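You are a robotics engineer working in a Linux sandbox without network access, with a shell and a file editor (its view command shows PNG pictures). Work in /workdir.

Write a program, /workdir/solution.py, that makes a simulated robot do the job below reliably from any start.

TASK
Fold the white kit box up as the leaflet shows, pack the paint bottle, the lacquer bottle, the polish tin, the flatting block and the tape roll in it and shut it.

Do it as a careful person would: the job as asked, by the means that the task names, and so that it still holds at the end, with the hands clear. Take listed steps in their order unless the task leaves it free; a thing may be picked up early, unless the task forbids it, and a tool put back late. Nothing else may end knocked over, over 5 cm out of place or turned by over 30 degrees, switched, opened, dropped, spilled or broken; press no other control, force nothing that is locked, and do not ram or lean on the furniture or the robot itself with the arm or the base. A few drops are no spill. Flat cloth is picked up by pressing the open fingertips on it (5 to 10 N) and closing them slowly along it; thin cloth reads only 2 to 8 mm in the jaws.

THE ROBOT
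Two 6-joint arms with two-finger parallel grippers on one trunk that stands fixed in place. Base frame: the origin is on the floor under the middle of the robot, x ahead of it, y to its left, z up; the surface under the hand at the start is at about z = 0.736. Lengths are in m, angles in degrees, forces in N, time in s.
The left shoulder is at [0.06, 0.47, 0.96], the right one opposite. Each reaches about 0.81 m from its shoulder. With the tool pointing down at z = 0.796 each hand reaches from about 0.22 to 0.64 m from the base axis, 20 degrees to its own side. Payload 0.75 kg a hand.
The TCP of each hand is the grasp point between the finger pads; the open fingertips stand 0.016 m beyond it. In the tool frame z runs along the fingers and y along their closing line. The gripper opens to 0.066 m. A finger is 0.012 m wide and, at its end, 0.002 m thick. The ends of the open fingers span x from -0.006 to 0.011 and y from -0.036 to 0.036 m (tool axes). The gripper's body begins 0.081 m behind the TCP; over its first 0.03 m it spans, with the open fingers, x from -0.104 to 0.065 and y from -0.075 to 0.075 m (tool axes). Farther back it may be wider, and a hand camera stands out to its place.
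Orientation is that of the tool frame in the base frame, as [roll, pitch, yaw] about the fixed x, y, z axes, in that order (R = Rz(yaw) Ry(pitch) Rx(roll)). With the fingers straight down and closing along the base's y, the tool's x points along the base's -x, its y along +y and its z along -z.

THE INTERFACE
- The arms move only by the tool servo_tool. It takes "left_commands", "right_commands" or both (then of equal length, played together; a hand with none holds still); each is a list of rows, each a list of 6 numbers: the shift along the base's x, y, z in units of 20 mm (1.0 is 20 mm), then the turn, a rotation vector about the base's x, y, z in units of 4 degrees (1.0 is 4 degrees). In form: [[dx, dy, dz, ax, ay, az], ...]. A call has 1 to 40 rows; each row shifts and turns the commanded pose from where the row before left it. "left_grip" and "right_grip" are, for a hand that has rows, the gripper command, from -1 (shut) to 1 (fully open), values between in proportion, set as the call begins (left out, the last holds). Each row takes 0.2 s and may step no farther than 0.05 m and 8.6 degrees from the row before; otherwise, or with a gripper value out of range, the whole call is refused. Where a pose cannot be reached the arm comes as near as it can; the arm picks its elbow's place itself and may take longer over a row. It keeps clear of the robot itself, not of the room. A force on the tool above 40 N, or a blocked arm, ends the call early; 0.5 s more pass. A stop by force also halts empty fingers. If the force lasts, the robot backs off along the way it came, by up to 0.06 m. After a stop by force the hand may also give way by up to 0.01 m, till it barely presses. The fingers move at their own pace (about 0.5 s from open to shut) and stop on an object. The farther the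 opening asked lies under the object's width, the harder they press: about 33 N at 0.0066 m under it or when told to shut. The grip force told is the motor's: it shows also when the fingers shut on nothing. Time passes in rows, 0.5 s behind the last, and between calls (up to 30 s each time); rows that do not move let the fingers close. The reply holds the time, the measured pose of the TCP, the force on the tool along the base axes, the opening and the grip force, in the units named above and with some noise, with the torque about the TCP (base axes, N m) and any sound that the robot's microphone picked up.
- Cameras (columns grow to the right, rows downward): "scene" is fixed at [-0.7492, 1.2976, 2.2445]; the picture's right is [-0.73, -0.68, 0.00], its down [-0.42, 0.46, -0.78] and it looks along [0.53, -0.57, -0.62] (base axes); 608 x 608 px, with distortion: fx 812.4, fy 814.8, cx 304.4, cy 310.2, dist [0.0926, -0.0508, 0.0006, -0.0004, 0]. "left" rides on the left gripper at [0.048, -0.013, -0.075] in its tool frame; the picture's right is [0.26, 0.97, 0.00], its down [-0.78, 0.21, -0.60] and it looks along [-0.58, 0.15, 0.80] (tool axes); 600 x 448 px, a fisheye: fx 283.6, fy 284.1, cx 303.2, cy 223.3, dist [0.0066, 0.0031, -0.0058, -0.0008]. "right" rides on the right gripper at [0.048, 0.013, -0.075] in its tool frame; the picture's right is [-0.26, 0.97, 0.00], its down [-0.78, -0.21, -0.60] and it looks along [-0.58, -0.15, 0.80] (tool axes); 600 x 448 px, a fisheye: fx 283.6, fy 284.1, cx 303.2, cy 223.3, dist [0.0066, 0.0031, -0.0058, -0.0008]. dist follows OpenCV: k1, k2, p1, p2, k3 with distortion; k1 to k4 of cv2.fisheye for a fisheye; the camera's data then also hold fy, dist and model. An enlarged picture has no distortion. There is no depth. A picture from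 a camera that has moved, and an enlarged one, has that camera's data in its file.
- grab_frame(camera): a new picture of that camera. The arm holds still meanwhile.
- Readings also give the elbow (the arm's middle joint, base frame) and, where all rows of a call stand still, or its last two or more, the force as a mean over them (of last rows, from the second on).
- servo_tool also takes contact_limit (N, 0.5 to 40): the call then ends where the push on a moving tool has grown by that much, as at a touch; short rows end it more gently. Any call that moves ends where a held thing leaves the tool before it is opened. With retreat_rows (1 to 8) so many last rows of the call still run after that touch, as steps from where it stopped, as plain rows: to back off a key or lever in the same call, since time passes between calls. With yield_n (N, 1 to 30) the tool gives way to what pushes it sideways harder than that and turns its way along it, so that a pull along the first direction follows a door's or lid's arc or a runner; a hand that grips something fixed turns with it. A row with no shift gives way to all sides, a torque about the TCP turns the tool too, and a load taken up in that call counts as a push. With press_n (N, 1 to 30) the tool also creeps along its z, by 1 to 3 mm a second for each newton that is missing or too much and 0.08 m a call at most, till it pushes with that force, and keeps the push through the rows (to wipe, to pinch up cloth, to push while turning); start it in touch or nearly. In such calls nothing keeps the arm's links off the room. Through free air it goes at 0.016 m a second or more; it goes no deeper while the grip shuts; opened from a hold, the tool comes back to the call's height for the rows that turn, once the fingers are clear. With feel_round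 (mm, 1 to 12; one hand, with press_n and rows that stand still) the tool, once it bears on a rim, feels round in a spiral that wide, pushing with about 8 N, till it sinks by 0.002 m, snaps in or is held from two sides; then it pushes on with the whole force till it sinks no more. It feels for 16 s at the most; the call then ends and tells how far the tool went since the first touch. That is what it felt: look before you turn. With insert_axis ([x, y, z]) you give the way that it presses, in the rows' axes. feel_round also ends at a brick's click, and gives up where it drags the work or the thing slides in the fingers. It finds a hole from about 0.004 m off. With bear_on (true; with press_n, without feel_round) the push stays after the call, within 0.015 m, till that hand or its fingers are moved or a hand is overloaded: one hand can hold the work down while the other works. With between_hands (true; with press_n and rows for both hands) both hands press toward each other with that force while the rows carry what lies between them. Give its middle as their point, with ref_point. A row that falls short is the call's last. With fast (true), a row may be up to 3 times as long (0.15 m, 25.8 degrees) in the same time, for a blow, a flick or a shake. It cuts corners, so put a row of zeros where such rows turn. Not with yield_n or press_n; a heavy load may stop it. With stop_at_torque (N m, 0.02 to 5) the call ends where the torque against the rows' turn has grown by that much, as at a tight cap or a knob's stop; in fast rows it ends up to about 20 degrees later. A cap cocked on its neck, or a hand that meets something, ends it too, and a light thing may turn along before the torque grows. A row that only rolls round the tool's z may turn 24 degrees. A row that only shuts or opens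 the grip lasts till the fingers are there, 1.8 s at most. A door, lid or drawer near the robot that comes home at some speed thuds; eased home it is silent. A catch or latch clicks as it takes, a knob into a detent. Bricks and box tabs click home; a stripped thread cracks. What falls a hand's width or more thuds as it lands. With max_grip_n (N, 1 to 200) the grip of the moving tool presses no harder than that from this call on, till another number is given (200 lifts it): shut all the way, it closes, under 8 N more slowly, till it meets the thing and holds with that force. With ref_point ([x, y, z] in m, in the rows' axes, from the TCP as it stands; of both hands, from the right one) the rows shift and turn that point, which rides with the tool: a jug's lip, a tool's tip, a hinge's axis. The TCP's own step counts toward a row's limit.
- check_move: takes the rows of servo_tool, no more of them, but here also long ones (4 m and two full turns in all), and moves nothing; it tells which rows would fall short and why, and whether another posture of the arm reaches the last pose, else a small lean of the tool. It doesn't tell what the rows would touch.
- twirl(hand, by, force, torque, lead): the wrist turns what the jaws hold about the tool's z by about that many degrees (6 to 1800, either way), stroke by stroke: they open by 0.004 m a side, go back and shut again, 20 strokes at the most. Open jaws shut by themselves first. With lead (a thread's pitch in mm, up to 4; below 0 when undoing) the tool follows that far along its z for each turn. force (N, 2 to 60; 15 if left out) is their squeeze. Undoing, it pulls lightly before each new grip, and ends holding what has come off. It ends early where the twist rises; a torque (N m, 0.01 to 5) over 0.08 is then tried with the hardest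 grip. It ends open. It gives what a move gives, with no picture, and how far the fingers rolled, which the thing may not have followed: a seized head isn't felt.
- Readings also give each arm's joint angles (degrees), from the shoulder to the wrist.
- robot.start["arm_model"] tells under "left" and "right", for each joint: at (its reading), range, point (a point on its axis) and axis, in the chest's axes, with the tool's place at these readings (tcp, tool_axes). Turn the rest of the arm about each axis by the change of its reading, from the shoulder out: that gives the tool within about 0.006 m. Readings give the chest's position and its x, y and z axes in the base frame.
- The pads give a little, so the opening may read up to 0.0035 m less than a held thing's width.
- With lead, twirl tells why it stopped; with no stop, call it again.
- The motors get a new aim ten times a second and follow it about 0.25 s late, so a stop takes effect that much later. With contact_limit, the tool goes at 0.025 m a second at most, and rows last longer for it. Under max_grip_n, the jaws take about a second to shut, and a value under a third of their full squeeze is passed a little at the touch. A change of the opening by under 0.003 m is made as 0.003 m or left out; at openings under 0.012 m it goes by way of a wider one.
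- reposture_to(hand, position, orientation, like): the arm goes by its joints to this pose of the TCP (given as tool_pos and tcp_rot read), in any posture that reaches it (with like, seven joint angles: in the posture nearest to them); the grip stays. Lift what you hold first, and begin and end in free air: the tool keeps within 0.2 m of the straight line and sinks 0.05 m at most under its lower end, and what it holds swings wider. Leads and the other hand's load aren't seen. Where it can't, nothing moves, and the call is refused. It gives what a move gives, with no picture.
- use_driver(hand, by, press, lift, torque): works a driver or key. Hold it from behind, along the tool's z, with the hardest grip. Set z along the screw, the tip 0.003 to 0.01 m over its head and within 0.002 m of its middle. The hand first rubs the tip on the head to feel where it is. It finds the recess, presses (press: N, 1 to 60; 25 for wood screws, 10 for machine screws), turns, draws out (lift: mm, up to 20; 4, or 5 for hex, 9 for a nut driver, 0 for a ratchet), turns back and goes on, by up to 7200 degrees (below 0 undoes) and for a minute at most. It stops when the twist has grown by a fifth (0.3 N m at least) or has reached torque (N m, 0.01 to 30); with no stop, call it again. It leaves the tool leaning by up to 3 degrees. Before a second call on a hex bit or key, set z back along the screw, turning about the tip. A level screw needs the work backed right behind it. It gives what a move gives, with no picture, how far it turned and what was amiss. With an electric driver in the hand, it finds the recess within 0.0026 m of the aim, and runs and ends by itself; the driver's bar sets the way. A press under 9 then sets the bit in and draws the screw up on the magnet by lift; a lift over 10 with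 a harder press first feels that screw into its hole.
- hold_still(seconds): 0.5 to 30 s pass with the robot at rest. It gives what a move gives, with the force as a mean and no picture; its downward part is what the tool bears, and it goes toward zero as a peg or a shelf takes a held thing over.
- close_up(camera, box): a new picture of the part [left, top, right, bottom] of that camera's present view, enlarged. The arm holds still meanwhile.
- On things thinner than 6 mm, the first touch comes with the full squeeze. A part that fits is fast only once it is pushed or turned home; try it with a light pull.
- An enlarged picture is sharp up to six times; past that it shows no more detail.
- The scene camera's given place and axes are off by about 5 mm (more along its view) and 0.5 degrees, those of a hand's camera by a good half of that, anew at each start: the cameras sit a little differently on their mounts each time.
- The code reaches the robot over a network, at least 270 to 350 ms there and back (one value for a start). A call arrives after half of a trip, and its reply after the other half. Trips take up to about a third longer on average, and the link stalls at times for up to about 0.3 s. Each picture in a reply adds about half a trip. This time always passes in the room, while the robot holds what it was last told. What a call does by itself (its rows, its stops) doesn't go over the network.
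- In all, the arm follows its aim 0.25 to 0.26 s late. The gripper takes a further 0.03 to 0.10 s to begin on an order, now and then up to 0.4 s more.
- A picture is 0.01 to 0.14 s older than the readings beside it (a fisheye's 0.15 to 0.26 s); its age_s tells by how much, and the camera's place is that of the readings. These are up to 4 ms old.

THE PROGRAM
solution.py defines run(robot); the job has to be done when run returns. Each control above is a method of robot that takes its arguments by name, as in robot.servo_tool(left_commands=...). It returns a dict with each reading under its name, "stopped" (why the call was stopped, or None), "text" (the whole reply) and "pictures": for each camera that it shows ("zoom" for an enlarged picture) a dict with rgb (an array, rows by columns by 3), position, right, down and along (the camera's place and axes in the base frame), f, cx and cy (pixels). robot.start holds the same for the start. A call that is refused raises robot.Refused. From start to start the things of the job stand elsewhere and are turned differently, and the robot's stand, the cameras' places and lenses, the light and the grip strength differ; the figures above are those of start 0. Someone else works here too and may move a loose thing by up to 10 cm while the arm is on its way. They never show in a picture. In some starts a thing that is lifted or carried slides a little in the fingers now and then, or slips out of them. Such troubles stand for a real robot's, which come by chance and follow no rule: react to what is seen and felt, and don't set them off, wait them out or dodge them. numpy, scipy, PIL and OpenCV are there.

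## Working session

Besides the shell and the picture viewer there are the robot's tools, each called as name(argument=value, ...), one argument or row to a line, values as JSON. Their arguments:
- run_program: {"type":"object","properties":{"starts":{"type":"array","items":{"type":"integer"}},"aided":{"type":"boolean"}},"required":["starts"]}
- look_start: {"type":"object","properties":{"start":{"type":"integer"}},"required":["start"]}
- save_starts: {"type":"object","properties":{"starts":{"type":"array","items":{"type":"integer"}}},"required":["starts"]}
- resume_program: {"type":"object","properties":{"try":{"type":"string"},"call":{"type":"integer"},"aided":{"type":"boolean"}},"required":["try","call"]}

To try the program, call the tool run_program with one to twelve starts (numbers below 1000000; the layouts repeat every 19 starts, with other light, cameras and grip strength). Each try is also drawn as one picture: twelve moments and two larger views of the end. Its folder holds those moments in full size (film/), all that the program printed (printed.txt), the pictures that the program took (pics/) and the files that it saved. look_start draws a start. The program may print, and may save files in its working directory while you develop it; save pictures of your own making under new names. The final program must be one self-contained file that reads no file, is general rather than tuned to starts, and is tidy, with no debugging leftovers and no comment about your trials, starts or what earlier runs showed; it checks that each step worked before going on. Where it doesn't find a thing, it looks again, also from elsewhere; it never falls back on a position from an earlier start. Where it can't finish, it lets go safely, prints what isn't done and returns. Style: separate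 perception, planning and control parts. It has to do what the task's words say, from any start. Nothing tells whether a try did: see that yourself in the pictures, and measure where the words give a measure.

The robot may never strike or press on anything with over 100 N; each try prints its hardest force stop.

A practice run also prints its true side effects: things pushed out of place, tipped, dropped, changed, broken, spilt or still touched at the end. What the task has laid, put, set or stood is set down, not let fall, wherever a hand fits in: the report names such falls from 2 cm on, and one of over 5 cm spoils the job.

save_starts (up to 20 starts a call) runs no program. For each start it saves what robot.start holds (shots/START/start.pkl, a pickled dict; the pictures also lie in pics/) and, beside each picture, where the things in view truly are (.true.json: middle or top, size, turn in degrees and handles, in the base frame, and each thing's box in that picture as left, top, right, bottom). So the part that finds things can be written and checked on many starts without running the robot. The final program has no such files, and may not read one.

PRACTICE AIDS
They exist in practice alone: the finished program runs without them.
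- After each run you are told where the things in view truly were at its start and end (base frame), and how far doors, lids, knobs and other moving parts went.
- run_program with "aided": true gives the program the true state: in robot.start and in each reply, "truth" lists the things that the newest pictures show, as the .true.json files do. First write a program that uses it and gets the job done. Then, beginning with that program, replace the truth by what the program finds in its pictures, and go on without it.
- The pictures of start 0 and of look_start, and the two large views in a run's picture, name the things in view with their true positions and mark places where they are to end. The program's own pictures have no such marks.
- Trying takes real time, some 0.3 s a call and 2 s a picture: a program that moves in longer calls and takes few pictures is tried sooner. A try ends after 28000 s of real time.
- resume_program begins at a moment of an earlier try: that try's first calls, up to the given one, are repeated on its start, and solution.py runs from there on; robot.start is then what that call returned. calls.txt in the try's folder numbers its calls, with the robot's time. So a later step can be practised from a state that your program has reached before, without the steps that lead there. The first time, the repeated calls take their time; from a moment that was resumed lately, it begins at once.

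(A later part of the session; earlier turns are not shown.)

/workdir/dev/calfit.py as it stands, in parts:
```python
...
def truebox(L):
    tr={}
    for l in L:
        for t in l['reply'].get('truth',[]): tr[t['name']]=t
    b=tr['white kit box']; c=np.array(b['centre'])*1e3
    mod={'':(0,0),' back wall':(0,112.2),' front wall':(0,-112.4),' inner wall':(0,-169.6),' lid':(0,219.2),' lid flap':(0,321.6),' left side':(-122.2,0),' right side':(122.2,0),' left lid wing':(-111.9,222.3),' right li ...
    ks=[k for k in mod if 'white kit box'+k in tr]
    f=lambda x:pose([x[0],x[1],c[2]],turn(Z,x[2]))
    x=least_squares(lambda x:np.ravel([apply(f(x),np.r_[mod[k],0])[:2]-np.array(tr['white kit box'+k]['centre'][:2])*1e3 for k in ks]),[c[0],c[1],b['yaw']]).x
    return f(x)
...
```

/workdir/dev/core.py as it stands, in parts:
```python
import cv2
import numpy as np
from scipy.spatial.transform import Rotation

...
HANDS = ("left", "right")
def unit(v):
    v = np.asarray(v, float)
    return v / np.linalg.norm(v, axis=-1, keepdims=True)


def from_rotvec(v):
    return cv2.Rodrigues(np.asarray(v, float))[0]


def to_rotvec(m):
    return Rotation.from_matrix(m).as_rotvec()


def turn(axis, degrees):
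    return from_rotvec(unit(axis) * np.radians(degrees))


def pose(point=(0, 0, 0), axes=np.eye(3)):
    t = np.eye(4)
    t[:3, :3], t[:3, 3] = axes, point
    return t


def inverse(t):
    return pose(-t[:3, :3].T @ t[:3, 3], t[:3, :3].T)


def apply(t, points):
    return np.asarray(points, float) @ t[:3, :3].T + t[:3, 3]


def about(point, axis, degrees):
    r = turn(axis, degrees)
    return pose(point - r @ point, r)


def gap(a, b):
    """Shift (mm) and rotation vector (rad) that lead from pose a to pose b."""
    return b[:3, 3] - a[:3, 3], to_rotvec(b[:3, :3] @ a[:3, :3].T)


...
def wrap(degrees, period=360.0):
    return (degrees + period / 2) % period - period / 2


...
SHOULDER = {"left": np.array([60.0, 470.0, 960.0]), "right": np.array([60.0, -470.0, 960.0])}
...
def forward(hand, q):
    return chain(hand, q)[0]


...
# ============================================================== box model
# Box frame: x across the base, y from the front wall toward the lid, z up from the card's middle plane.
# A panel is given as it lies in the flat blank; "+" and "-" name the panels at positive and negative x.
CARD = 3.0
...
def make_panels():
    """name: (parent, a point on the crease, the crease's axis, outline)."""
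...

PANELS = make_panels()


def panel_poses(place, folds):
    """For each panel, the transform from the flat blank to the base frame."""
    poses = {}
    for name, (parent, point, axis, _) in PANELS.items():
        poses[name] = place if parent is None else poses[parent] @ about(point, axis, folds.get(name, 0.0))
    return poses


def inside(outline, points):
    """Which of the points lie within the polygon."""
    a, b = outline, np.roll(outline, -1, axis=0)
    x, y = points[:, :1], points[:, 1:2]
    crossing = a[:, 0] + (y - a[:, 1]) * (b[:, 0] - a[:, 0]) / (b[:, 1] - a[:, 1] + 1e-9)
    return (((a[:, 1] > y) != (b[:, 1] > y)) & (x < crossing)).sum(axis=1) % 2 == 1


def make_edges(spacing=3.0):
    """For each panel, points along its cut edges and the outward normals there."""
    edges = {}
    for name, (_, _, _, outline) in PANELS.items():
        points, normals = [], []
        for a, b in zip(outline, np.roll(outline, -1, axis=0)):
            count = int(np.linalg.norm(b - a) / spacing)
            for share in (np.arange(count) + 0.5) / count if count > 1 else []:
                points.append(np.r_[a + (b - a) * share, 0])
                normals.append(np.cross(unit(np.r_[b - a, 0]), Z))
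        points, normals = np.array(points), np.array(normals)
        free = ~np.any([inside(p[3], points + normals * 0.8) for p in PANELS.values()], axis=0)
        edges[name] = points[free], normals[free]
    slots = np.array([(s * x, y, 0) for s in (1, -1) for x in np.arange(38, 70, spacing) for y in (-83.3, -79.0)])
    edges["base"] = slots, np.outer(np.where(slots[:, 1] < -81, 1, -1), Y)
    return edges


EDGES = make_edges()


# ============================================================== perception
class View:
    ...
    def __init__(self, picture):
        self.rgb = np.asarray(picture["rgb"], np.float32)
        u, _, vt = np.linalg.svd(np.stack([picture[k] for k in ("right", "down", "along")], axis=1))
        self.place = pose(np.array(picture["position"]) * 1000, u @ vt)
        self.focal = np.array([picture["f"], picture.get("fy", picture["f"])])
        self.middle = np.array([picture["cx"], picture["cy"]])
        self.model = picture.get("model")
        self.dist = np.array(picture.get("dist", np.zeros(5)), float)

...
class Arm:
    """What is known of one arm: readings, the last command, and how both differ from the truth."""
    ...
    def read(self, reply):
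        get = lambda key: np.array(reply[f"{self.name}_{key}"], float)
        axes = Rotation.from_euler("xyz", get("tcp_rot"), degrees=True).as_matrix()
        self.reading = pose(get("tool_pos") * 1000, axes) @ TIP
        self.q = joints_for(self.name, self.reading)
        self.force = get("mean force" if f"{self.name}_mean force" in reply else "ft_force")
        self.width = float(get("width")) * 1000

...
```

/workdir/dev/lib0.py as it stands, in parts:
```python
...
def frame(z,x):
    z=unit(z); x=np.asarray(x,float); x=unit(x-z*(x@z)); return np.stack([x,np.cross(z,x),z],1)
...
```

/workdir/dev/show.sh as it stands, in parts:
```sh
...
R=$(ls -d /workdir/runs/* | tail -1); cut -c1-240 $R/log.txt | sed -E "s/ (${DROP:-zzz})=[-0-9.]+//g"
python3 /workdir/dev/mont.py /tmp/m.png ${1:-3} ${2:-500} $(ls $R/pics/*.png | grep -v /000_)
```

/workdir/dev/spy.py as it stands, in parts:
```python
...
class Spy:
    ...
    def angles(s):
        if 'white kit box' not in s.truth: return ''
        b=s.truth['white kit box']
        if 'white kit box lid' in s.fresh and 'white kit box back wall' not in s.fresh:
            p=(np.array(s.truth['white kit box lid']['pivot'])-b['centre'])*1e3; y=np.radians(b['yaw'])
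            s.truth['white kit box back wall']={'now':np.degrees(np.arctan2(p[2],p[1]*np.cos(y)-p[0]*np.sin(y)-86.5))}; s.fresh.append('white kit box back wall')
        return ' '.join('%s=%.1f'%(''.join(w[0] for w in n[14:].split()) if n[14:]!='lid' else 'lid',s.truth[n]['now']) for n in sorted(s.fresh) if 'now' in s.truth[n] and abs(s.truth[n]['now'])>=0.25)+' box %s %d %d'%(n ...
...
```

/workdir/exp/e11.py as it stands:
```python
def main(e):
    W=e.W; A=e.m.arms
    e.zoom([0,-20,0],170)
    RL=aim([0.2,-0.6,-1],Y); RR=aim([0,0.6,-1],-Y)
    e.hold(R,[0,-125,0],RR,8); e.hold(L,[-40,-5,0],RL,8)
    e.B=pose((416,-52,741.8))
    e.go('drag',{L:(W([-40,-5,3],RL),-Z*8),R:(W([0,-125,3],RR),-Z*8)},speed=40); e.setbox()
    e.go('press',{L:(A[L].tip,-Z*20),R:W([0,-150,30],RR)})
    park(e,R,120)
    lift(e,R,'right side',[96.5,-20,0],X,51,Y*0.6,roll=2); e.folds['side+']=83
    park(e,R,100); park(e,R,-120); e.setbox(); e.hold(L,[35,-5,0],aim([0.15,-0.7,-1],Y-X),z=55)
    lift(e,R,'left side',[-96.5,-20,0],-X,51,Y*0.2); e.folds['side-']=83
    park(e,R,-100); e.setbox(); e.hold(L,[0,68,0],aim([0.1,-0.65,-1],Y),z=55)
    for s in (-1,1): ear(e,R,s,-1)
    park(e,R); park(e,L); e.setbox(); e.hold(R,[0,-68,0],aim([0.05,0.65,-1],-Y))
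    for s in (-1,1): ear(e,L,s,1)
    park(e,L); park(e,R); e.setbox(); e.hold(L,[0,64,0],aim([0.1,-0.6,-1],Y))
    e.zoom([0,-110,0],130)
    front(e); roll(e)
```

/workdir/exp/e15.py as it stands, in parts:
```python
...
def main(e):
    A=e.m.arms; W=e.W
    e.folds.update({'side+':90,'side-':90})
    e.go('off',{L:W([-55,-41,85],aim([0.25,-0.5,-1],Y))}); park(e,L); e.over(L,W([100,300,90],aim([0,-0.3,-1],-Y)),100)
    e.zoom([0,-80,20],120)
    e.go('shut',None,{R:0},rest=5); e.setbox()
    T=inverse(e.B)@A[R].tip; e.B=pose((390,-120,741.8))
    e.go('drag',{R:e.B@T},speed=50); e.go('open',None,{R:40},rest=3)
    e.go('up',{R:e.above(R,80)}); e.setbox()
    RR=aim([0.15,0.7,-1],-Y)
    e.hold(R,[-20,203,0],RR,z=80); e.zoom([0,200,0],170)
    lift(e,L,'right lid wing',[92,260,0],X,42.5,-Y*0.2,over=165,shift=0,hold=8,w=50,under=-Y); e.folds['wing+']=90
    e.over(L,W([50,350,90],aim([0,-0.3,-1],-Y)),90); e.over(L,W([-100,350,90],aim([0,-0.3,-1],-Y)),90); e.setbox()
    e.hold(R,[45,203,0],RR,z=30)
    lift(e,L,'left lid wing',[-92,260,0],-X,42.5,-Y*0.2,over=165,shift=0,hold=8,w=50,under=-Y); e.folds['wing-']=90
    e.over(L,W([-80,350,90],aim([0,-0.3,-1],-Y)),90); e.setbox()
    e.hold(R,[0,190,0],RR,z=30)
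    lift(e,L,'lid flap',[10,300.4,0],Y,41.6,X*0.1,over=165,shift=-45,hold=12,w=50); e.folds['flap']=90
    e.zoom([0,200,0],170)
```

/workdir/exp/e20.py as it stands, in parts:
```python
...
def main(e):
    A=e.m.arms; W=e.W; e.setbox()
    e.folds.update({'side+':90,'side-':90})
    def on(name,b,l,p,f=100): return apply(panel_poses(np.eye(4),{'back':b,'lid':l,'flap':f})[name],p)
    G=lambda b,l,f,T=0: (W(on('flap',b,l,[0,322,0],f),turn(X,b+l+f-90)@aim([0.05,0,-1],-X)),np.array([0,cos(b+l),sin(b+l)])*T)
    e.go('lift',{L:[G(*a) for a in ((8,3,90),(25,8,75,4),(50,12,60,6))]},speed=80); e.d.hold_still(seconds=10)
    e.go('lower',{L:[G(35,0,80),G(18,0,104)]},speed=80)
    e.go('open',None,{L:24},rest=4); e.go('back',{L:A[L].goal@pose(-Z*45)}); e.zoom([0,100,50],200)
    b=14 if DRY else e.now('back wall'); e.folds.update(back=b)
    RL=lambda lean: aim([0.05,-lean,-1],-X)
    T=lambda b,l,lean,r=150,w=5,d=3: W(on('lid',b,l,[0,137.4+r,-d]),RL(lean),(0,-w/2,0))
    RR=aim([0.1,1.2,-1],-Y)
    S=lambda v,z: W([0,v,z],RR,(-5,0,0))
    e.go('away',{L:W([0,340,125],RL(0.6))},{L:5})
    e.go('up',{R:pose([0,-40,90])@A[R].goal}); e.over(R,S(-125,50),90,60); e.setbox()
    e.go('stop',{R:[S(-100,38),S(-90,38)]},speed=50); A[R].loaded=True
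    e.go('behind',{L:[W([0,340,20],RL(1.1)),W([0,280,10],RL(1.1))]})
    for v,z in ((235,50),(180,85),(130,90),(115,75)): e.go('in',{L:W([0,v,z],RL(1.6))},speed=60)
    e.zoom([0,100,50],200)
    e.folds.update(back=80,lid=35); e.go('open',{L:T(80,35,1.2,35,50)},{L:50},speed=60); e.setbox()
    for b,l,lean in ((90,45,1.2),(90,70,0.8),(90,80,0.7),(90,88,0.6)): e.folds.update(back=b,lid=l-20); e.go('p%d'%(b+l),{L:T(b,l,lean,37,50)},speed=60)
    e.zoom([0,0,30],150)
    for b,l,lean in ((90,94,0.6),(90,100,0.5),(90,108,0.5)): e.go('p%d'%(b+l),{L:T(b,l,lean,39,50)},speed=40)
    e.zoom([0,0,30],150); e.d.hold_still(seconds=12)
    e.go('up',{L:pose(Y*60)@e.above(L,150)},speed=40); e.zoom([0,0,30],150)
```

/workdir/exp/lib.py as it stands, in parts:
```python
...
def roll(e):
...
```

View /tmp/m.png

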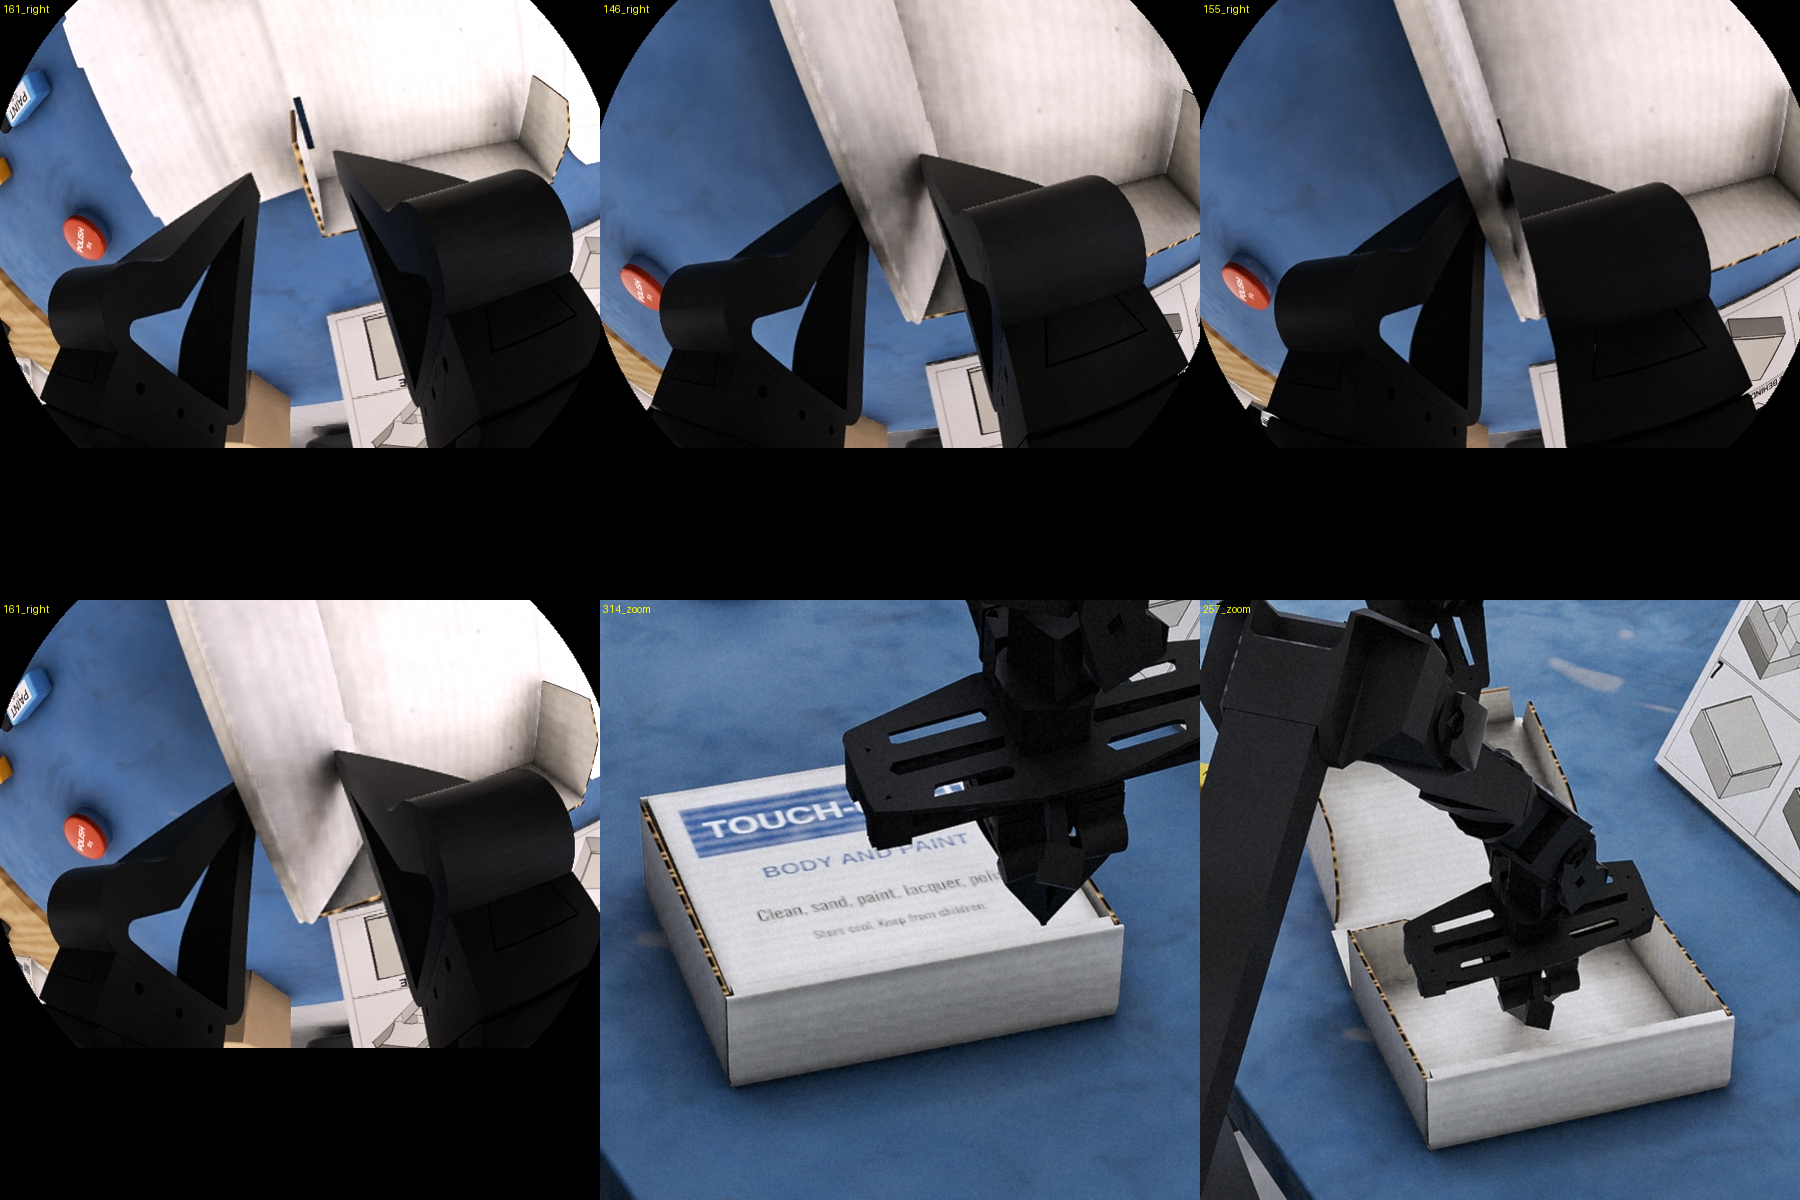

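```bash
cd /workdir && mkdir -p old/src2 && cp src/*.py old/src2/ && cp dev/core.py old/core2.py && python3 - <<'E'
s=open('src/b1_box.py').read()
s=s[:s.index('PANELS = make_panels()')]
s+='''PANELS = make_panels()
SLOTS = [np.array([(36, -83.3), (36, -79), (71, -79), (71, -83.3)]) - (shift, 0) for shift in (0, 107)]
PATTERN_CORNER, PATTERN_CELL = np.array([-150.0, -200.0]), 0.25


def make_pattern():
    """A raster of the blank that holds each panel's number, and -1 off the card."""
    pattern = np.full((2200, 1200), -1, np.int8)
    for number, outline in list(enumerate(p[3] for p in PANELS.values())) + [(-1, slot) for slot in SLOTS]:
        cv2.fillPoly(pattern, [np.round((outline - PATTERN_CORNER) / PATTERN_CELL).astype(np.int32)], number)
    return pattern


PATTERN = make_pattern()


def panel_at(points):
    cells = np.clip((points[..., :2] - PATTERN_CORNER) / PATTERN_CELL + 0.5, 0, (1199, 2199)).astype(int)
    return PATTERN[cells[..., 1], cells[..., 0]]


def make_edges(spacing=4.0):
    """Points along all edges: panel number, point, outward normal, and face (1 or -1 at a cut, 0 at a crease)."""
    edges = []
    for number, outline in list(enumerate(p[3] for p in PANELS.values())) + [(0, slot) for slot in SLOTS]:
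        for a, b in zip(outline, np.roll(outline, -1, axis=0)):
            count = int(np.linalg.norm(b - a) / spacing)
            normal = np.cross(unit(np.r_[b - a, 0]), Z)
            for share in (np.arange(count) + 0.5) / count if count > 1 else []:
                point = np.r_[a + (b - a) * share, 0]
                neighbour = panel_at(point + normal * 0.8)
                faces = (1, -1) if neighbour < 0 else (0,) if neighbour < number else ()
                edges += [(number, point + Z * face * CARD / 2, normal, face) for face in faces]
    return [np.array(column) for column in zip(*edges)]


EDGE_PANEL, EDGE_POINT, EDGE_NORMAL, EDGE_FACE = make_edges()


class Box:
    """Where the box lies and how far each crease is folded (degrees).

    With side -1 the lid lies to the right and the frame is mirrored, so x still points away from the robot.
    """

    def __init__(self, spot, height, side, folds=None):
        self.spot, self.height, self.side = np.array(spot, float), height, side  # spot: x, y, yaw
        self.folds = dict.fromkeys(PANELS, 0.0) | (folds or {})
        self.place = pose((spot[0], spot[1], height), turn(Z, spot[2]) * (1, side, 1))

    def changed(self, by=(0, 0, 0), folds=None):
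        return Box(self.spot + by, self.height, self.side, self.folds | (folds or {}))

    @cached_property
    def poses(self):
        """For each panel, the transform from the flat blank to the base frame."""
        poses = {}
        for name, (parent, point, axis, _) in PANELS.items():
            poses[name] = self.place if parent is None else poses[parent] @ about(point, axis, self.folds[name])
        return np.array(list(poses.values()))

    def carry(self, panels, points):
        return np.einsum("nij,nj->ni", self.poses[panels, :3, :3], points) + self.poses[panels, :3, 3]

    def depth(self, eye, points):
        """How far from the eye the line of sight through each point first meets card."""
        eyes = np.einsum("kji,kj->ki", self.poses[:, :3, :3], eye - self.poses[:, :3, 3])[:, None]
        rays = unit(points - eye) @ self.poses[:, :3, :3]
        lengths = -eyes[..., 2] / (rays[..., 2] + 1e-12)
        met = panel_at(eyes + rays * lengths[..., None]) == np.arange(len(PANELS))[:, None]
        return np.where(met & (lengths > 0), lengths, np.inf).min(axis=0)

    def edges(self, eye, band=1.5):
        """The edge points that show as a step from white to dark, with this wide a band on either side.

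        Returns their panels, their places and the directions toward the dark side.
        """
        points = self.carry(EDGE_PANEL, EDGE_POINT)
        normals = self.carry(EDGE_PANEL, EDGE_POINT + EDGE_NORMAL) - points
        ups, rays = self.poses[EDGE_PANEL, :3, 2], unit(points - eye)
        faces = ups * EDGE_FACE[:, None]
        cut_width = -dot(normals, rays) * CARD * (EDGE_FACE != 0)
        darkward = unit(np.cross(np.cross(ups, normals), rays))
        darkward *= np.sign(dot(darkward, np.where(cut_width[:, None] > 0, -faces, normals)))[:, None]
        points = points + darkward * (EDGE_FACE == 0)[:, None] * CARD / 2
        dark = cut_width > band * 0.8
        kept = np.flatnonzero(dark | (dot(faces, rays) <= 0))
        points, step = points[kept], darkward[kept] * (band + 1)
        shown = ((self.depth(eye, points) > np.linalg.norm(points - eye, axis=1) - 4)
                 & np.isfinite(self.depth(eye, points - step)) & (dark[kept] | np.isinf(self.depth(eye, points + step))))
        return EDGE_PANEL[kept[shown]], points[shown], darkward[kept[shown]]


'''
open('src/b1_box.py','w').write(s)
s=open('src/a_base.py').read()
s=s.replace("import cv2\nimport numpy as np\n","from functools import cached_property\n\nimport cv2\nimport numpy as np\nfrom scipy.optimize import least_squares\n")
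s=s.replace('''def from_rotvec(v):''','''def dot(a, b):
    return np.sum(a * b, axis=-1)


def sin(degrees):
    return np.sin(np.radians(degrees))


def cos(degrees):
    return np.cos(np.radians(degrees))


def grid(*ranges):
    return np.stack(np.meshgrid(*ranges, indexing="ij"), axis=-1).reshape(-1, len(ranges))


def around(reach, step):
    return np.arange(-int(reach / step), int(reach / step) + 1) * float(step)


def from_rotvec(v):''')
s=s.replace('''def inverse(t):''','''def nudge(values):
    """The pose for a shift (mm) and a rotation vector (degrees)."""
    return pose(values[:3], from_rotvec(np.radians(values[3:])))


def inverse(t):''')
s=s.replace('''def to_rotvec(m):
    return Rotation.from_matrix(m).as_rotvec()
''','''def to_rotvec(m):
    skew = np.array([m[2, 1] - m[1, 2], m[0, 2] - m[2, 0], m[1, 0] - m[0, 1]]) / 2
    angle = np.arctan2(np.linalg.norm(skew), (np.trace(m) - 1) / 2)
    return skew / np.sinc(angle / np.pi) if angle < 3 else Rotation.from_matrix(m).as_rotvec()
''')
open('src/a_base.py','w').write(s)
E
cat > src/b2_see.py <<'E'
# ============================================================== perception: pictures

def disc(radius):
    return cv2.getStructuringElement(cv2.MORPH_ELLIPSE, (2 * radius + 1,) * 2)


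class View:
    """A picture of a hand's fisheye camera, with the arm's joint readings and the camera's place."""

    def __init__(self, picture, hand, q):
        self.hand, self.q = hand, q
        u, _, vt = np.linalg.svd(np.stack([picture[k] for k in ("right", "down", "along")], axis=1))
        self.place = pose(np.array(picture["position"]) * 1000, u @ vt)
        self.mount = inverse(forward(hand, q)) @ self.place
        self.focal = np.array([picture["f"], picture["fy"]])
        self.middle = np.array([picture["cx"], picture["cy"]])
        self.dist = picture["dist"]
        rgb = cv2.GaussianBlur(np.asarray(picture["rgb"], np.float32), (0, 0), 0.6)
        least = rgb.min(axis=2)
        self.light = rgb / np.median(rgb[least >= np.percentile(least, 97)], axis=0)  # 1 where it is white
        self.shade = self.light.min(axis=2)
        robot = cv2.morphologyEx(np.uint8(self.light.max(axis=2) < 0.3), cv2.MORPH_OPEN, disc(3))
        robot[[0, -1]], robot[:, [0, -1]] = 1, 1
        self.clear = np.float32(1 - cv2.dilate(robot, disc(6)))

    @property
    def eye(self):
        return self.place[:3, 3]

    def project(self, points, place=None):
        p = apply(inverse(self.place if place is None else place), points)
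        r = np.hypot(p[..., 0], p[..., 1]) + 1e-9
        angle, k = np.arctan2(r, p[..., 2]), self.dist
        a2 = np.minimum(angle * angle, 1.7)
        scale = angle / r * (1 + a2 * (k[0] + a2 * (k[1] + a2 * (k[2] + a2 * k[3]))))
        return p[..., :2] * scale[..., None] * self.focal + self.middle


def sample(image, pixels):
    return cv2.remap(image, np.asarray(pixels, np.float32), None, cv2.INTER_LINEAR)


# ============================================================== perception: the box

def edge_evidence(view, bright, dark):
    """For each row of point pairs, how strongly the picture shows steps from white to dark between them."""
    bright, dark = view.project(bright), view.project(dark)
    white = sample(view.shade, bright)
    step = np.clip((white - sample(view.shade, dark)) / (0.1 + 0.3 * white), 0, 1) * (white > 0.42)
    return ((step - 0.3) * sample(view.clear, bright) * sample(view.clear, dark)).sum(axis=1)


def search_spot(views, box, reach, swing, band):
    """The box, moved by up to reach and turned by up to swing, where its outline fits the pictures best."""
    shifts, yaws = grid(around(reach, band), around(reach, band), [0]), around(swing, band / 3)
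    scores = np.zeros((len(yaws), len(shifts)))
    for view in views:
        _, points, darkward = box.edges(view.eye, band)
        every = len(points) // 100 + 1
        for k, yaw in enumerate(yaws if len(points) else []):
            turned = about(box.place[:3, 3], Z, yaw)
            scores[k] += every * edge_evidence(view, *(apply(turned, (points + darkward * d)[::every]) + shifts[:, None]
                                                       for d in (-band, band)))
    k, i = np.unravel_index(scores.argmax(), scores.shape)
    return box.changed((*shifts[i, :2], yaws[k]))


def search_folds(views, box, choices):
    """The box with that choice of folds which fits the pictures best."""
    def score(candidate):
        edges = [(view, *candidate.edges(view.eye)) for view in views]
        return sum(edge_evidence(view, [points - darkward * 1.5], [points + darkward * 1.5])[0]
                   for view, _, points, darkward in edges if len(points))
    return max((box.changed(folds=folds) for folds in choices), key=score)


class Matches:
    """The steps from white to dark that a picture shows within some pixels of the box's edges."""

    def __init__(self, view, box, reach, place):
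        panels, points, darkward = box.edges(place[:3, 3], max(1.5, reach / 4))
        pixels = view.project(points, place)
        along = view.project(points + np.cross(darkward, unit(points - place[:3, 3])), place) - pixels
        normals = unit(along[:, ::-1] * (1, -1))
        normals *= np.sign(dot(normals, view.project(points + darkward, place) - pixels))[:, None]
        offsets = around(reach + 1, 0.5)
        lines = pixels[:, None] + normals[:, None] * offsets[:, None]
        shade, clear = sample(view.shade, lines), sample(view.clear, lines)[:, 2:-2] > 0.99
        steps = (shade[:, :-4] - shade[:, 4:]) * clear * (shade[:, :-4] > 0.42)
        best = (steps * np.exp(-0.3 * (offsets[2:-2] / reach) ** 2))[:, 1:-1].argmax(axis=1) + 1
        before, peak, after = (steps[np.arange(len(best)), best + k] for k in (-1, 0, 1))
        offset = offsets[best + 2] + np.clip((after - before) / np.maximum(2 * peak - before - after, 1e-5), -2, 2) / 4
        found = peak > 0.1
        self.view, self.expected = view, clear[:, clear.shape[1] // 2].sum()
        self.panels, self.normals = panels[found], normals[found]
        self.pixels = (pixels + normals * offset[:, None])[found]
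        poses = box.poses[self.panels]
        self.points = np.einsum("nji,nj->ni", poses[:, :3, :3], points[found] - poses[:, :3, 3])

    def misses(self, box, place=None):
        return dot(self.view.project(box.carry(self.panels, self.points), place) - self.pixels, self.normals)


def fit_camera(view, box):
    """Where the camera must be for the box to look as it does, that place's covariance, and how well it fits."""
    values = np.zeros(6)
    for reach in (24, 16, 10, 6, 4, 3):
        matches = Matches(view, box, reach, view.place @ nudge(values))
        fit = least_squares(lambda v: np.r_[matches.misses(box, view.place @ nudge(v)), v * reach / 100], values,
                            loss="cauchy", f_scale=reach / 6, max_nfev=12)
        values = fit.x
    hits = (np.abs(fit.fun[:-6]) < 1.2).sum()
    spread = np.linalg.inv(fit.jac.T @ fit.jac + np.eye(6) * 1e-4)
    return view.place @ nudge(values), spread, hits / max(matches.expected, 80)


def fit_box(views, box, loose):
    """The box with its spot and the loose creases fitted to the pictures, and the share of its edges that fit."""
    def changed(values):
        return box.changed(values[:3], {name: box.folds[name] + v for name, v in zip(loose, values[3:])})

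    def misses(values):
        candidate = changed(values)
        return np.concatenate([m.misses(candidate) for m in matches])

    values, doubt = np.zeros(3 + len(loose)), np.array([5, 5, 2] + [6] * len(loose))
    for reach in (8, 5, 3):
        matches = [Matches(view, changed(values), reach, view.place) for view in views]
        scale = reach / 3
        values = least_squares(lambda v: np.r_[np.arcsinh(misses(v) / scale), v / doubt], values, max_nfev=8).x
    return changed(values), (np.abs(misses(values)) < 2).sum() / max(sum(m.expected for m in matches), 50)


# ============================================================== perception: the arms' errors

ARM_DOUBT = np.array([3.0] * 6 + [3, 3, 6, 0.35, 0.35, 0.35] + [1.5] * 3 + [0.1] * 3)
SIGHTING_NOISE = np.diag([0.4] * 3 + [0.1] * 3) ** 2


class Calibration:
    """Each arm's joint offsets, camera mount and footing, fitted to pictures of the flat blank."""

    def __init__(self):
        self.errors = {hand: np.zeros(18) for hand in HANDS}
        self.blanks = []  # one for each spot at which the blank has lain
        self.sightings = []

    def tip(self, hand, q):
        errors = self.errors[hand]
        footing = pose(SHOULDER[hand]) @ nudge(errors[12:]) @ pose(-SHOULDER[hand])
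        return footing @ forward(hand, q + np.radians(errors[:6]))

    def camera(self, view):
        return self.tip(view.hand, view.q) @ view.mount @ nudge(self.errors[view.hand][6:12])

    def add(self, view, blank, camera, spread):
        """Take in that the camera has this place if the newest blank lies as given."""
        weight = np.linalg.inv(np.linalg.cholesky(spread + SIGHTING_NOISE))
        self.sightings.append((view, len(self.blanks) - 1, inverse(blank.place) @ camera, weight))
        self.refit()

    def unpack(self, values):
        self.errors = dict(zip(HANDS, values[:36].reshape(2, 18)))
        self.blanks = [Box(spot, values[36], self.blanks[0].side) for spot in values[37:].reshape(-1, 3)]

    def misses(self, values):
        self.unpack(values)
        parts = [self.errors[hand] / ARM_DOUBT for hand in HANDS]
        for view, number, camera, weight in self.sightings:
            shift, spin = gap(np.eye(4), inverse(self.blanks[number].place @ camera) @ self.camera(view))
            miss = weight @ np.r_[shift, np.degrees(spin)]
            parts.append(miss / (1 + miss @ miss / 36) ** 0.25)
        return np.concatenate(parts)

    def refit(self):
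        values = np.concatenate([*self.errors.values(), [self.blanks[0].height], *(b.spot for b in self.blanks)])
        self.unpack(least_squares(self.misses, values, method="lm", ftol=1e-3).x)


E
cat > dev/cat.sh <<'E'
#!/bin/bash
cd /workdir; cat src/[a-y]*.py > dev/core.py
E
chmod +x dev/cat.sh; dev/cat.sh
cat > dev/data.py <<'E'
import pickle,sys,glob,time; sys.path.insert(0,'/workdir/dev'); from core import *
np.set_printoptions(precision=2,suppress=True,linewidth=200)
MOD={'':(0,0),' back wall':(0,112.2),' front wall':(0,-112.4),' inner wall':(0,-169.6),' lid':(0,219.2),' lid flap':(0,321.6),' left side':(-122.2,0),' right side':(122.2,0),' left lid wing':(-111.9,222.3),' right lid wing':(111.9,222.3),' left front ear':(-122,-112.5),' right front ear':(122,-112.5)}
def load(run):
    L=pickle.load(open(glob.glob(f'/workdir/runs/{run}/log.pkl')[0],'rb')); tr={}; views=[]
    for l in L:
        for t in l['reply'].get('truth',[]): tr[t['name']]=t
        for h in HANDS:
            if l['pics'] and h in l['pics']:
                v=View(l['pics'][h],h,Arm(h,l['last']).q); v.truth=dict(tr); v.rgb=np.asarray(l['pics'][h]['rgb']); views.append(v)
    return views,tr
def trueblank(tr):
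    b=tr['white kit box']; c=np.array(b['centre'])*1e3
    ks=[k for k in MOD if 'white kit box'+k in tr]
    f=lambda x:pose([x[0],x[1],c[2]],turn(Z,x[2]))
    x=least_squares(lambda x:np.ravel([apply(f(x),np.r_[MOD[k],0])[:2]-np.array(tr['white kit box'+k]['centre'][:2])*1e3 for k in ks]),[c[0],c[1],b['yaw']]).x
    return Box((x[0],x[1],wrap(x[2],180)),c[2],1 if abs(wrap(x[2]))<90 else -1)
def draw(v,box,place=None):
    im=np.ascontiguousarray(v.rgb[...,::-1]); place=v.place if place is None else place
    for p in v.project(box.edges(place[:3,3])[1],place): cv2.circle(im,(int(p[0]*8),int(p[1]*8)),7,(0,0,255),-1,cv2.LINE_AA,3)
    return im
def sheet(ims,cols=3,scale=1):
    ims=list(ims)+[ims[0]*0]*(-len(ims)%cols)
    cv2.imwrite('/tmp/m.png',cv2.resize(np.vstack([np.hstack(ims[k:k+cols]) for k in range(0,len(ims),cols)]),None,fx=scale,fy=scale,interpolation=cv2.INTER_AREA))
E
cat > /tmp/t1.py <<'E'
import sys; sys.path.insert(0,'dev'); from data import *
import json
for s in range(19):
    st=pickle.load(open(f'shots/{s}/start.pkl','rb')); o=f'{s:2d}'; t0=time.time()
    for h in HANDS:
        v=View(st['pictures'][h],h,Arm(h,st).q)
        for side in (1,-1):
            b=search_spot([v],Box((440,0,0),738,side),260,50,16); b=search_spot([v],b,20,6,6)
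            cam,cov,q=fit_camera(v,b)
            o+=' | %s %.2f'%(b.spot.astype(int),q)
    print(o,round(time.time()-t0,1))
E
python3 /tmp/t1.py
```

```text
 0 | [408 -26  -7] 0.98 | [430 118 -10] 0.31 | [408 -32  -9] 0.92 | [428 112  -6] 0.32 1.4
 1 | [ 418 -112   12] 1.01 | [376  28  12] 0.33 | [424 -86  10] 0.91 | [394  58  10] 0.33 1.4
 2 | [392 -36 -19] 0.99 | [434  90 -21] 0.28 | [376 -42 -19] 0.91 | [424  92 -20] 0.34 1.4
 3 | [450  80  -2] 1.02 | [456 224  -5] 0.31 | [450 122  -4] 0.94 | [462 262  -7] 0.39 1.4
 4 | [402 -86  16] 0.97 | [366  54  12] 0.33 | [ 376 -118   10] 0.95 | [350  32  12] 0.49 1.4
 5 | [ 424 -176  -12] 1.01 | [444 -38  -8] 0.31 | [ 418 -198   -8] 0.92 | [446 -52 -12] 0.32 1.4
 6 | [386 -54   3] 0.96 | [366  86   7] 0.34 | [376 -42   0] 0.94 | [376  96   0] 0.31 1.5
 7 | [ 420 -102    5] 0.31 | [402  36   3] 0.97 | [ 408 -102    6] 0.29 | [386  42  10] 0.95 1.5
 8 | [ 478 -154    2] 0.36 | [472 -10   0] 0.96 | [ 478 -176    0] 0.30 | [492 -36  -1] 0.98 1.5
 9 | [488 -96  -7] 1.00 | [510  54 -10] 0.32 | [460 -70  -5] 0.96 | [470  70  -6] 0.33 1.4
10 | [356 -70  -3] 0.97 | [370  74  -3] 0.40 | [360 -74  -3] 0.95 | [360  64   0] 0.35 1.5
11 | [402 -58 -16] 0.98 | [434  74 -14] 0.30 | [386 -48 -16] 0.95 | [418  84 -10] 0.35 1.4
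12 | [414 -38  -5] 0.99 | [430 102  -7] 0.33 | [418 -48  -7] 0.94 | [440  96  -6] 0.35 1.4
13 | [418 -60 -19] 0.97 | [460  80 -17] 0.29 | [436 -38 -23] 0.88 | [498  96 -23] 0.30 1.4
14 | [ 462 -112    2] 0.97 | [456  32   0] 0.29 | [460 -96   0] 0.94 | [456  48   2] 0.30 1.5
15 | [508 -16   3] 0.95 | [498 128   2] 0.27 | [542 -36   7] 0.94 | [506 106   8] 0.27 1.4
16 | [398 -64   7] 0.99 | [376  74   5] 0.35 | [392 -96   4] 0.96 | [376  48   9] 0.40 1.4
17 | [504 -86 -14] 0.98 | [540  52 -16] 0.32 | [494 -80 -16] 0.97 | [524  64 -12] 0.27 1.5
18 | [306  96  16] 1.01 | [264 224  19] 0.29 | [350  74  19] 0.88 | [290 214  21] 0.37 1.4
```

```bash
cd /workdir && cat >> dev/data.py <<'E'
def calibrate(views,verbose=False):
    cal=Calibration(); qs=[]
    for v in views:
        v.place=cal.camera(v)
        if not cal.blanks:
            c=[search_spot([v],search_spot([v],Box((440,0,0),738,side),260,50,16),20,6,6) for side in (1,-1)]
            cal.blanks.append(max(c,key=lambda b:fit_camera(v,b)[2]))
        b=search_spot([v],cal.blanks[-1],50,8,7)
        cam,cov,q=fit_camera(v,b); qs.append(q)
        if q>0.7: cal.add(v,b,cam,cov)
        if verbose: print(v.hand[0],round(q,2),cal.blanks[-1].spot,round(cal.blanks[-1].height,1))
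    for v in views: v.place=cal.camera(v)
    return cal,qs
E
cat > /tmp/t2.py <<'E'
import sys; sys.path.insert(0,'dev'); from data import *
for s in (1,3,5,8,13,14,15,18):
    views,tr=load(f'056_start{s}'); T=trueblank(tr); t0=time.time()
    cal,qs=calibrate(views); b=cal.blanks[-1]
    vals=np.concatenate([*cal.errors.values(),[b.height],b.spot]); r=cal.misses(vals)[36:].reshape(-1,6)
    print(s,'err',b.spot-T.spot,round(b.height-T.height,1),'rms',r.std().round(2),'max',np.linalg.norm(r,axis=1).max().round(1),'t',round(time.time()-t0),' '.join('%d'%(q*10) for q in qs))
    for h in HANDS: print('    ',cal.errors[h].round(1))
    pickle.dump((cal.errors,b.spot,b.height,b.side),open(f'runs/056_start{s}/cal.pkl','wb'))
E
python3 /tmp/t2.py
```

```text
1 err [-2.73  1.46  0.13] 1.3 rms 0.56 max 2.4 t 9 10 9 9 9 10 9 10 9 10 9 9 9 9 9 9 9 9 10 10 3 9 10 9 8 9 7 10 10 9 10 5 3 2
     [-0.4  0.  -0.2  1.7  1.3 -1.2 -0.1  0.1 -0.3  0.1  0.1  0.1  0.  -2.  -0.3 -0.1  0.  -0. ]
     [ 0.8 -0.   0.6 -2.1 -0.3  0.3  1.7  2.8 -2.  -0.3 -0.1 -0.1 -0.   2.   0.3 -0.3 -0.4  0. ]
3 err [-5.77 -0.91 -0.31] 0.4 rms 0.48 max 2.1 t 9 10 9 9 6 10 9 9 9 9 9 9 9 9 9 9 10 9 9 5 4 0 9 9 9 9 9 9 8 9 9 9 9 4 9
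     [-1.   0.3 -0.3  2.   1.5 -0.8  0.4 -2.  -4.4  0.1  0.1  0.  -0.  -1.7 -0.   0.1 -0.1 -0. ]
     [-0.3 -0.1  0.2 -0.2  2.   0.6  1.1 -2.1 -3.1 -0.1 -0.  -0.   0.   1.7  0.   0.   0.  -0. ]
5 err [ 6.16  0.03 -0.29] 0.2 rms 0.56 max 2.2 t 10 10 9 9 9 9 9 9 9 9 9 9 10 9 9 9 9 9 10 10 9 9 10 9 9 10 10 10 9 9 10 8 5 1 0
     [-1.1  0.4 -0.2  2.3 -2.9 -0.6  1.7  2.   2.8 -0.1  0.2  0.1 -0.  -0.2  0.2  0.  -0.  -0. ]
     [-0.4 -0.1  0.3  0.8 -1.9  2.3  1.3  2.  -1.  -0.1  0.   0.   0.   0.2 -0.2 -0.  -0.  -0. ]
8 err [ 2.23  0.07 -0.03] 0.2 rms 0.44 max 1.9 t 11 9 9 9 9 9 10 9 10 9 9 8 9 9 9 9 9 9 9 9 2 10 9 9 9 9 9 9 9 9 9 9 7 10
     [-0.4 -0.2  0.4  1.1 -1.4 -0.1 -0.7 -0.  -2.4 -0.5  0.3  0.2 -0.  -0.   0.1  0.   0.  -0. ]
     [-0.8 -0.3  0.7  2.4 -1.7 -2.7 -0.6  0.7 -0.9  0.   0.3  0.2  0.   0.  -0.1  0.1 -0.  -0. ]
13 err [-5.9  -2.97 -0.7 ] 0.3 rms 0.52 max 2.0 t 9 9 8 10 8 10 9 9 8 9 8 9 8 8 8 10 10 9 9 3 3 9 9 9 8 9 8 9 9 9 9 9 2 4
     [-1.3  0.3  0.2  2.  -0.6  0.8  2.1  0.7  0.1 -0.1  0.1  0.  -0.  -2.3  0.5  0.1 -0.2 -0. ]
     [-0.2 -0.2  0.7 -1.5  2.2 -0.4  1.1 -0.1  2.4  0.2 -0.1 -0.1  0.   2.3 -0.5 -0.1 -0.1 -0. ]
14 err [-0.39  1.29  0.19] 0.5 rms 0.53 max 2.2 t 10 9 9 10 9 9 10 9 9 9 9 9 9 9 9 10 9 9 9 5 9 9 10 9 9 9 8 9 9 9 9 8 4 8
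     [ 0.4  0.   0.3 -0.8  0.1 -0.2 -0.3 -1.   8.5 -0.   0.2  0.1  0.  -1.  -0.1  0.  -0.2  0. ]
     [ 1.   0.1  0.3 -2.1 -1.  -0.6 -1.1 -2.8  5.6 -0.  -0.  -0.  -0.   1.   0.1 -0.2 -0.2  0. ]
15 err [ 0.04 -1.05 -0.36] 0.6 rms 0.53 max 2.0 t 10 9 9 10 9 10 10 9 9 9 9 9 9 9 9 8 9 9 9 3 3 9 8 8 8 9 9 9 8 9 9 10 1 8
     [-0.2 -0.2  0.6 -0.8 -1.9 -3.5 -1.6 -0.5 -0.5  0.   0.2  0.1 -0.   0.8 -0.2  0.  -0.1 -0. ]
     [-1.3 -0.1  0.7  3.1 -0.5 -3.4 -1.7 -1.  -3.7 -0.2 -0.1 -0.1  0.  -0.8  0.2 -0.1 -0.3 -0. ]
18 err [ 5.33 -1.51 -0.66] 1.2 rms 0.49 max 2.0 t 9 10 8 2 3 10 8 10 9 9 9 9 8 10 9 9 10 10 10 0 1 0 9 8 9 7 8 8 9 9 9 9 8 8 1 0
     [-1.   0.3 -0.3  0.9 -2.6 -4.6  0.4 -2.   0.5 -0.1  0.1  0.  -0.  -0.2  0.7  0.1 -0.1 -0. ]
     [-1.2  0.1 -0.7  1.9  1.1 -1.6 -1.5  1.1 -0.6 -0.1  0.1  0.   0.   0.2 -0.7  0.2  0.2 -0. ]
```

```bash
cd /workdir && cat >> dev/data.py <<'E'
def loadcal(s):
    views,tr=load(f'056_start{s}'); cal=Calibration(); cal.errors,*b=pickle.load(open(f'/workdir/runs/056_start{s}/cal.pkl','rb')); cal.blanks=[Box(*b)]
    for v in views: v.place=cal.camera(v)
    return views,tr,cal
E
cat > /tmp/t3.py <<'E'
import sys; sys.path.insert(0,'dev'); from data import *
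ims=[]
for s in (1,3,5,8,13,14,15,18):
    views,tr,cal=loadcal(s); col=[]
    for h in HANDS:
        vs=[v for v in views if v.hand==h]; v=vs[0]; m=np.percentile([x.shade for x in vs],70,axis=0).astype('f4')
        T=cal.tip(h,v.q)
        for sg in (1,-1):
            g=grid(around(10,.1),around(10,.1)+sg*33,[0]).reshape(201,201,3)
            im=np.uint8(np.clip(sample(m,v.project(apply(T,g)))*255,0,255)); im=cv2.cvtColor(im,cv2.COLOR_GRAY2BGR)
            im[100]=im[:,100]=(0,0,255); im[40,::4]=im[160,::4]=(0,255,0); im[0]=im[:,0]=(255,0,0); col.append(im)
    ims.append(np.vstack(col))
sheet(ims,8)
E
python3 /tmp/t3.py
```

```text
(no output)
```

View /tmp/m.png

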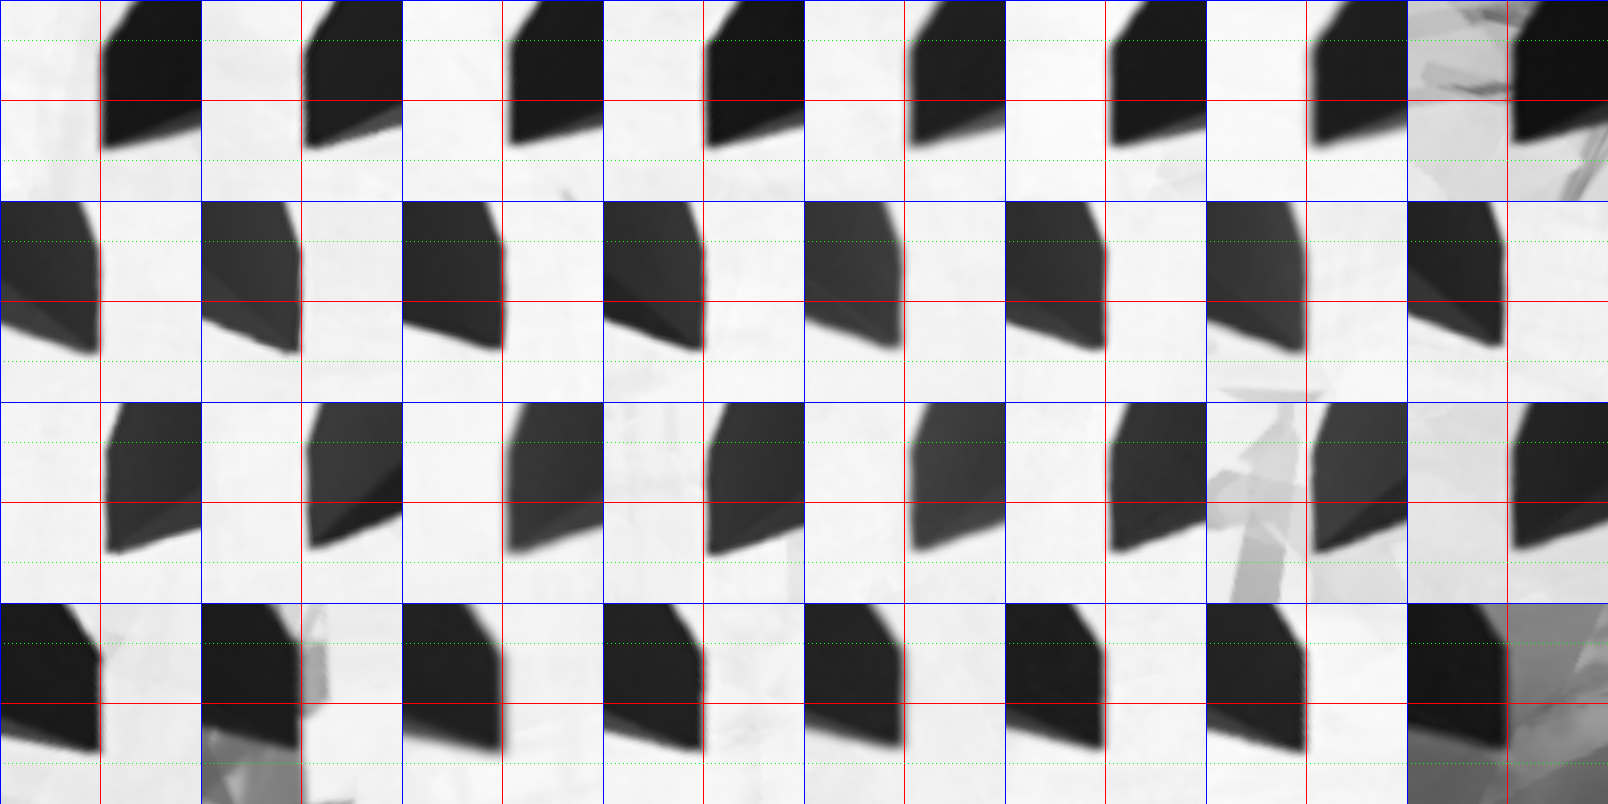

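```bash
cd /workdir && sed -i 's/\[1.5\] \* 3 + \[0.1\] \* 3)/[3, 3, 1.5, 0.2, 0.2, 0.1])/' src/b2_see.py && dev/cat.sh && cat > /tmp/t4.py <<'E'
import sys; sys.path.insert(0,'dev'); from data import *
ims=[]; N=['paint bottle','lacquer bottle','polish tin','flatting block','tape roll']
for s in (1,3,5,8,13,14,15,18):
    views,tr,cal=loadcal(s); col=[]; T=trueblank(tr); G=cal.blanks[-1].place@inverse(T.place)
    for n in N:
        t=tr[n]; P=G@pose(np.array(t['centre'])*1e3,turn(Z,t['yaw']))
        v=min(views,key=lambda v:np.linalg.norm(apply(cal.tip(v.hand,v.q),Z*75)-P[:3,3]))
        g=grid(around(55,.5),around(55,.5),[0]).reshape(221,221,3)
        im=np.ascontiguousarray(np.uint8(np.clip(sample(v.light,v.project(apply(P,g)))*230,0,255))[...,::-1])
        im[110,::4]=im[::4,110]=(0,0,255); col.append(im)
        if s==1: print(n,t['size'],t['centre'][2]*1e3-T.height)
    ims.append(np.vstack(col))
    print(s,[np.median(v.rgb[v.shade>=np.percentile(v.shade,97)],0).astype(int).tolist() for v in views if v.hand=='right'][::2])
sheet(ims,8)
E
python3 /tmp/t4.py
```

```text
paint bottle [0.076, 0.024, 0.022] 10.0
lacquer bottle [0.076, 0.024, 0.022] 10.0
polish tin [0.051, 0.051, 0.02] 9.0
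flatting block [0.064, 0.032, 0.02] 9.0
tape roll [0.054, 0.054, 0.018] 8.0
1 [[232, 227, 225], [228, 223, 221], [225, 220, 218], [223, 219, 217], [244, 240, 237], [242, 239, 237], [253, 247, 245], [220, 215, 213], [216, 211, 209]]
3 [[242, 249, 233], [235, 243, 227], [229, 236, 221], [248, 255, 240], [243, 250, 236], [243, 251, 236], [233, 240, 225], [226, 233, 219], [237, 244, 229]]
5 [[240, 249, 250], [242, 252, 252], [234, 245, 244], [255, 255, 255], [255, 255, 255], [239, 240, 244], [242, 252, 252], [226, 236, 235], [186, 197, 202]]
8 [[254, 253, 243], [218, 218, 209], [239, 239, 229], [255, 255, 251], [255, 255, 249], [255, 255, 254], [254, 253, 243], [248, 248, 237], [228, 227, 218]]
13 [[240, 224, 234], [246, 229, 240], [223, 208, 218], [235, 220, 234], [242, 228, 245], [246, 232, 250], [234, 218, 228], [239, 223, 233], [228, 213, 224]]
14 [[255, 255, 245], [224, 223, 214], [238, 238, 228], [227, 227, 218], [239, 243, 236], [238, 238, 228], [230, 230, 220], [233, 233, 224], [225, 224, 215]]
15 [[255, 255, 241], [246, 238, 222], [255, 251, 234], [252, 244, 228], [255, 255, 242], [255, 253, 236], [255, 248, 231], [245, 237, 220], [241, 233, 217]]
18 [[214, 211, 199], [231, 229, 217], [245, 240, 228], [255, 253, 242], [235, 230, 219], [255, 252, 241], [217, 213, 201], [232, 228, 216], [250, 241, 228]]
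```

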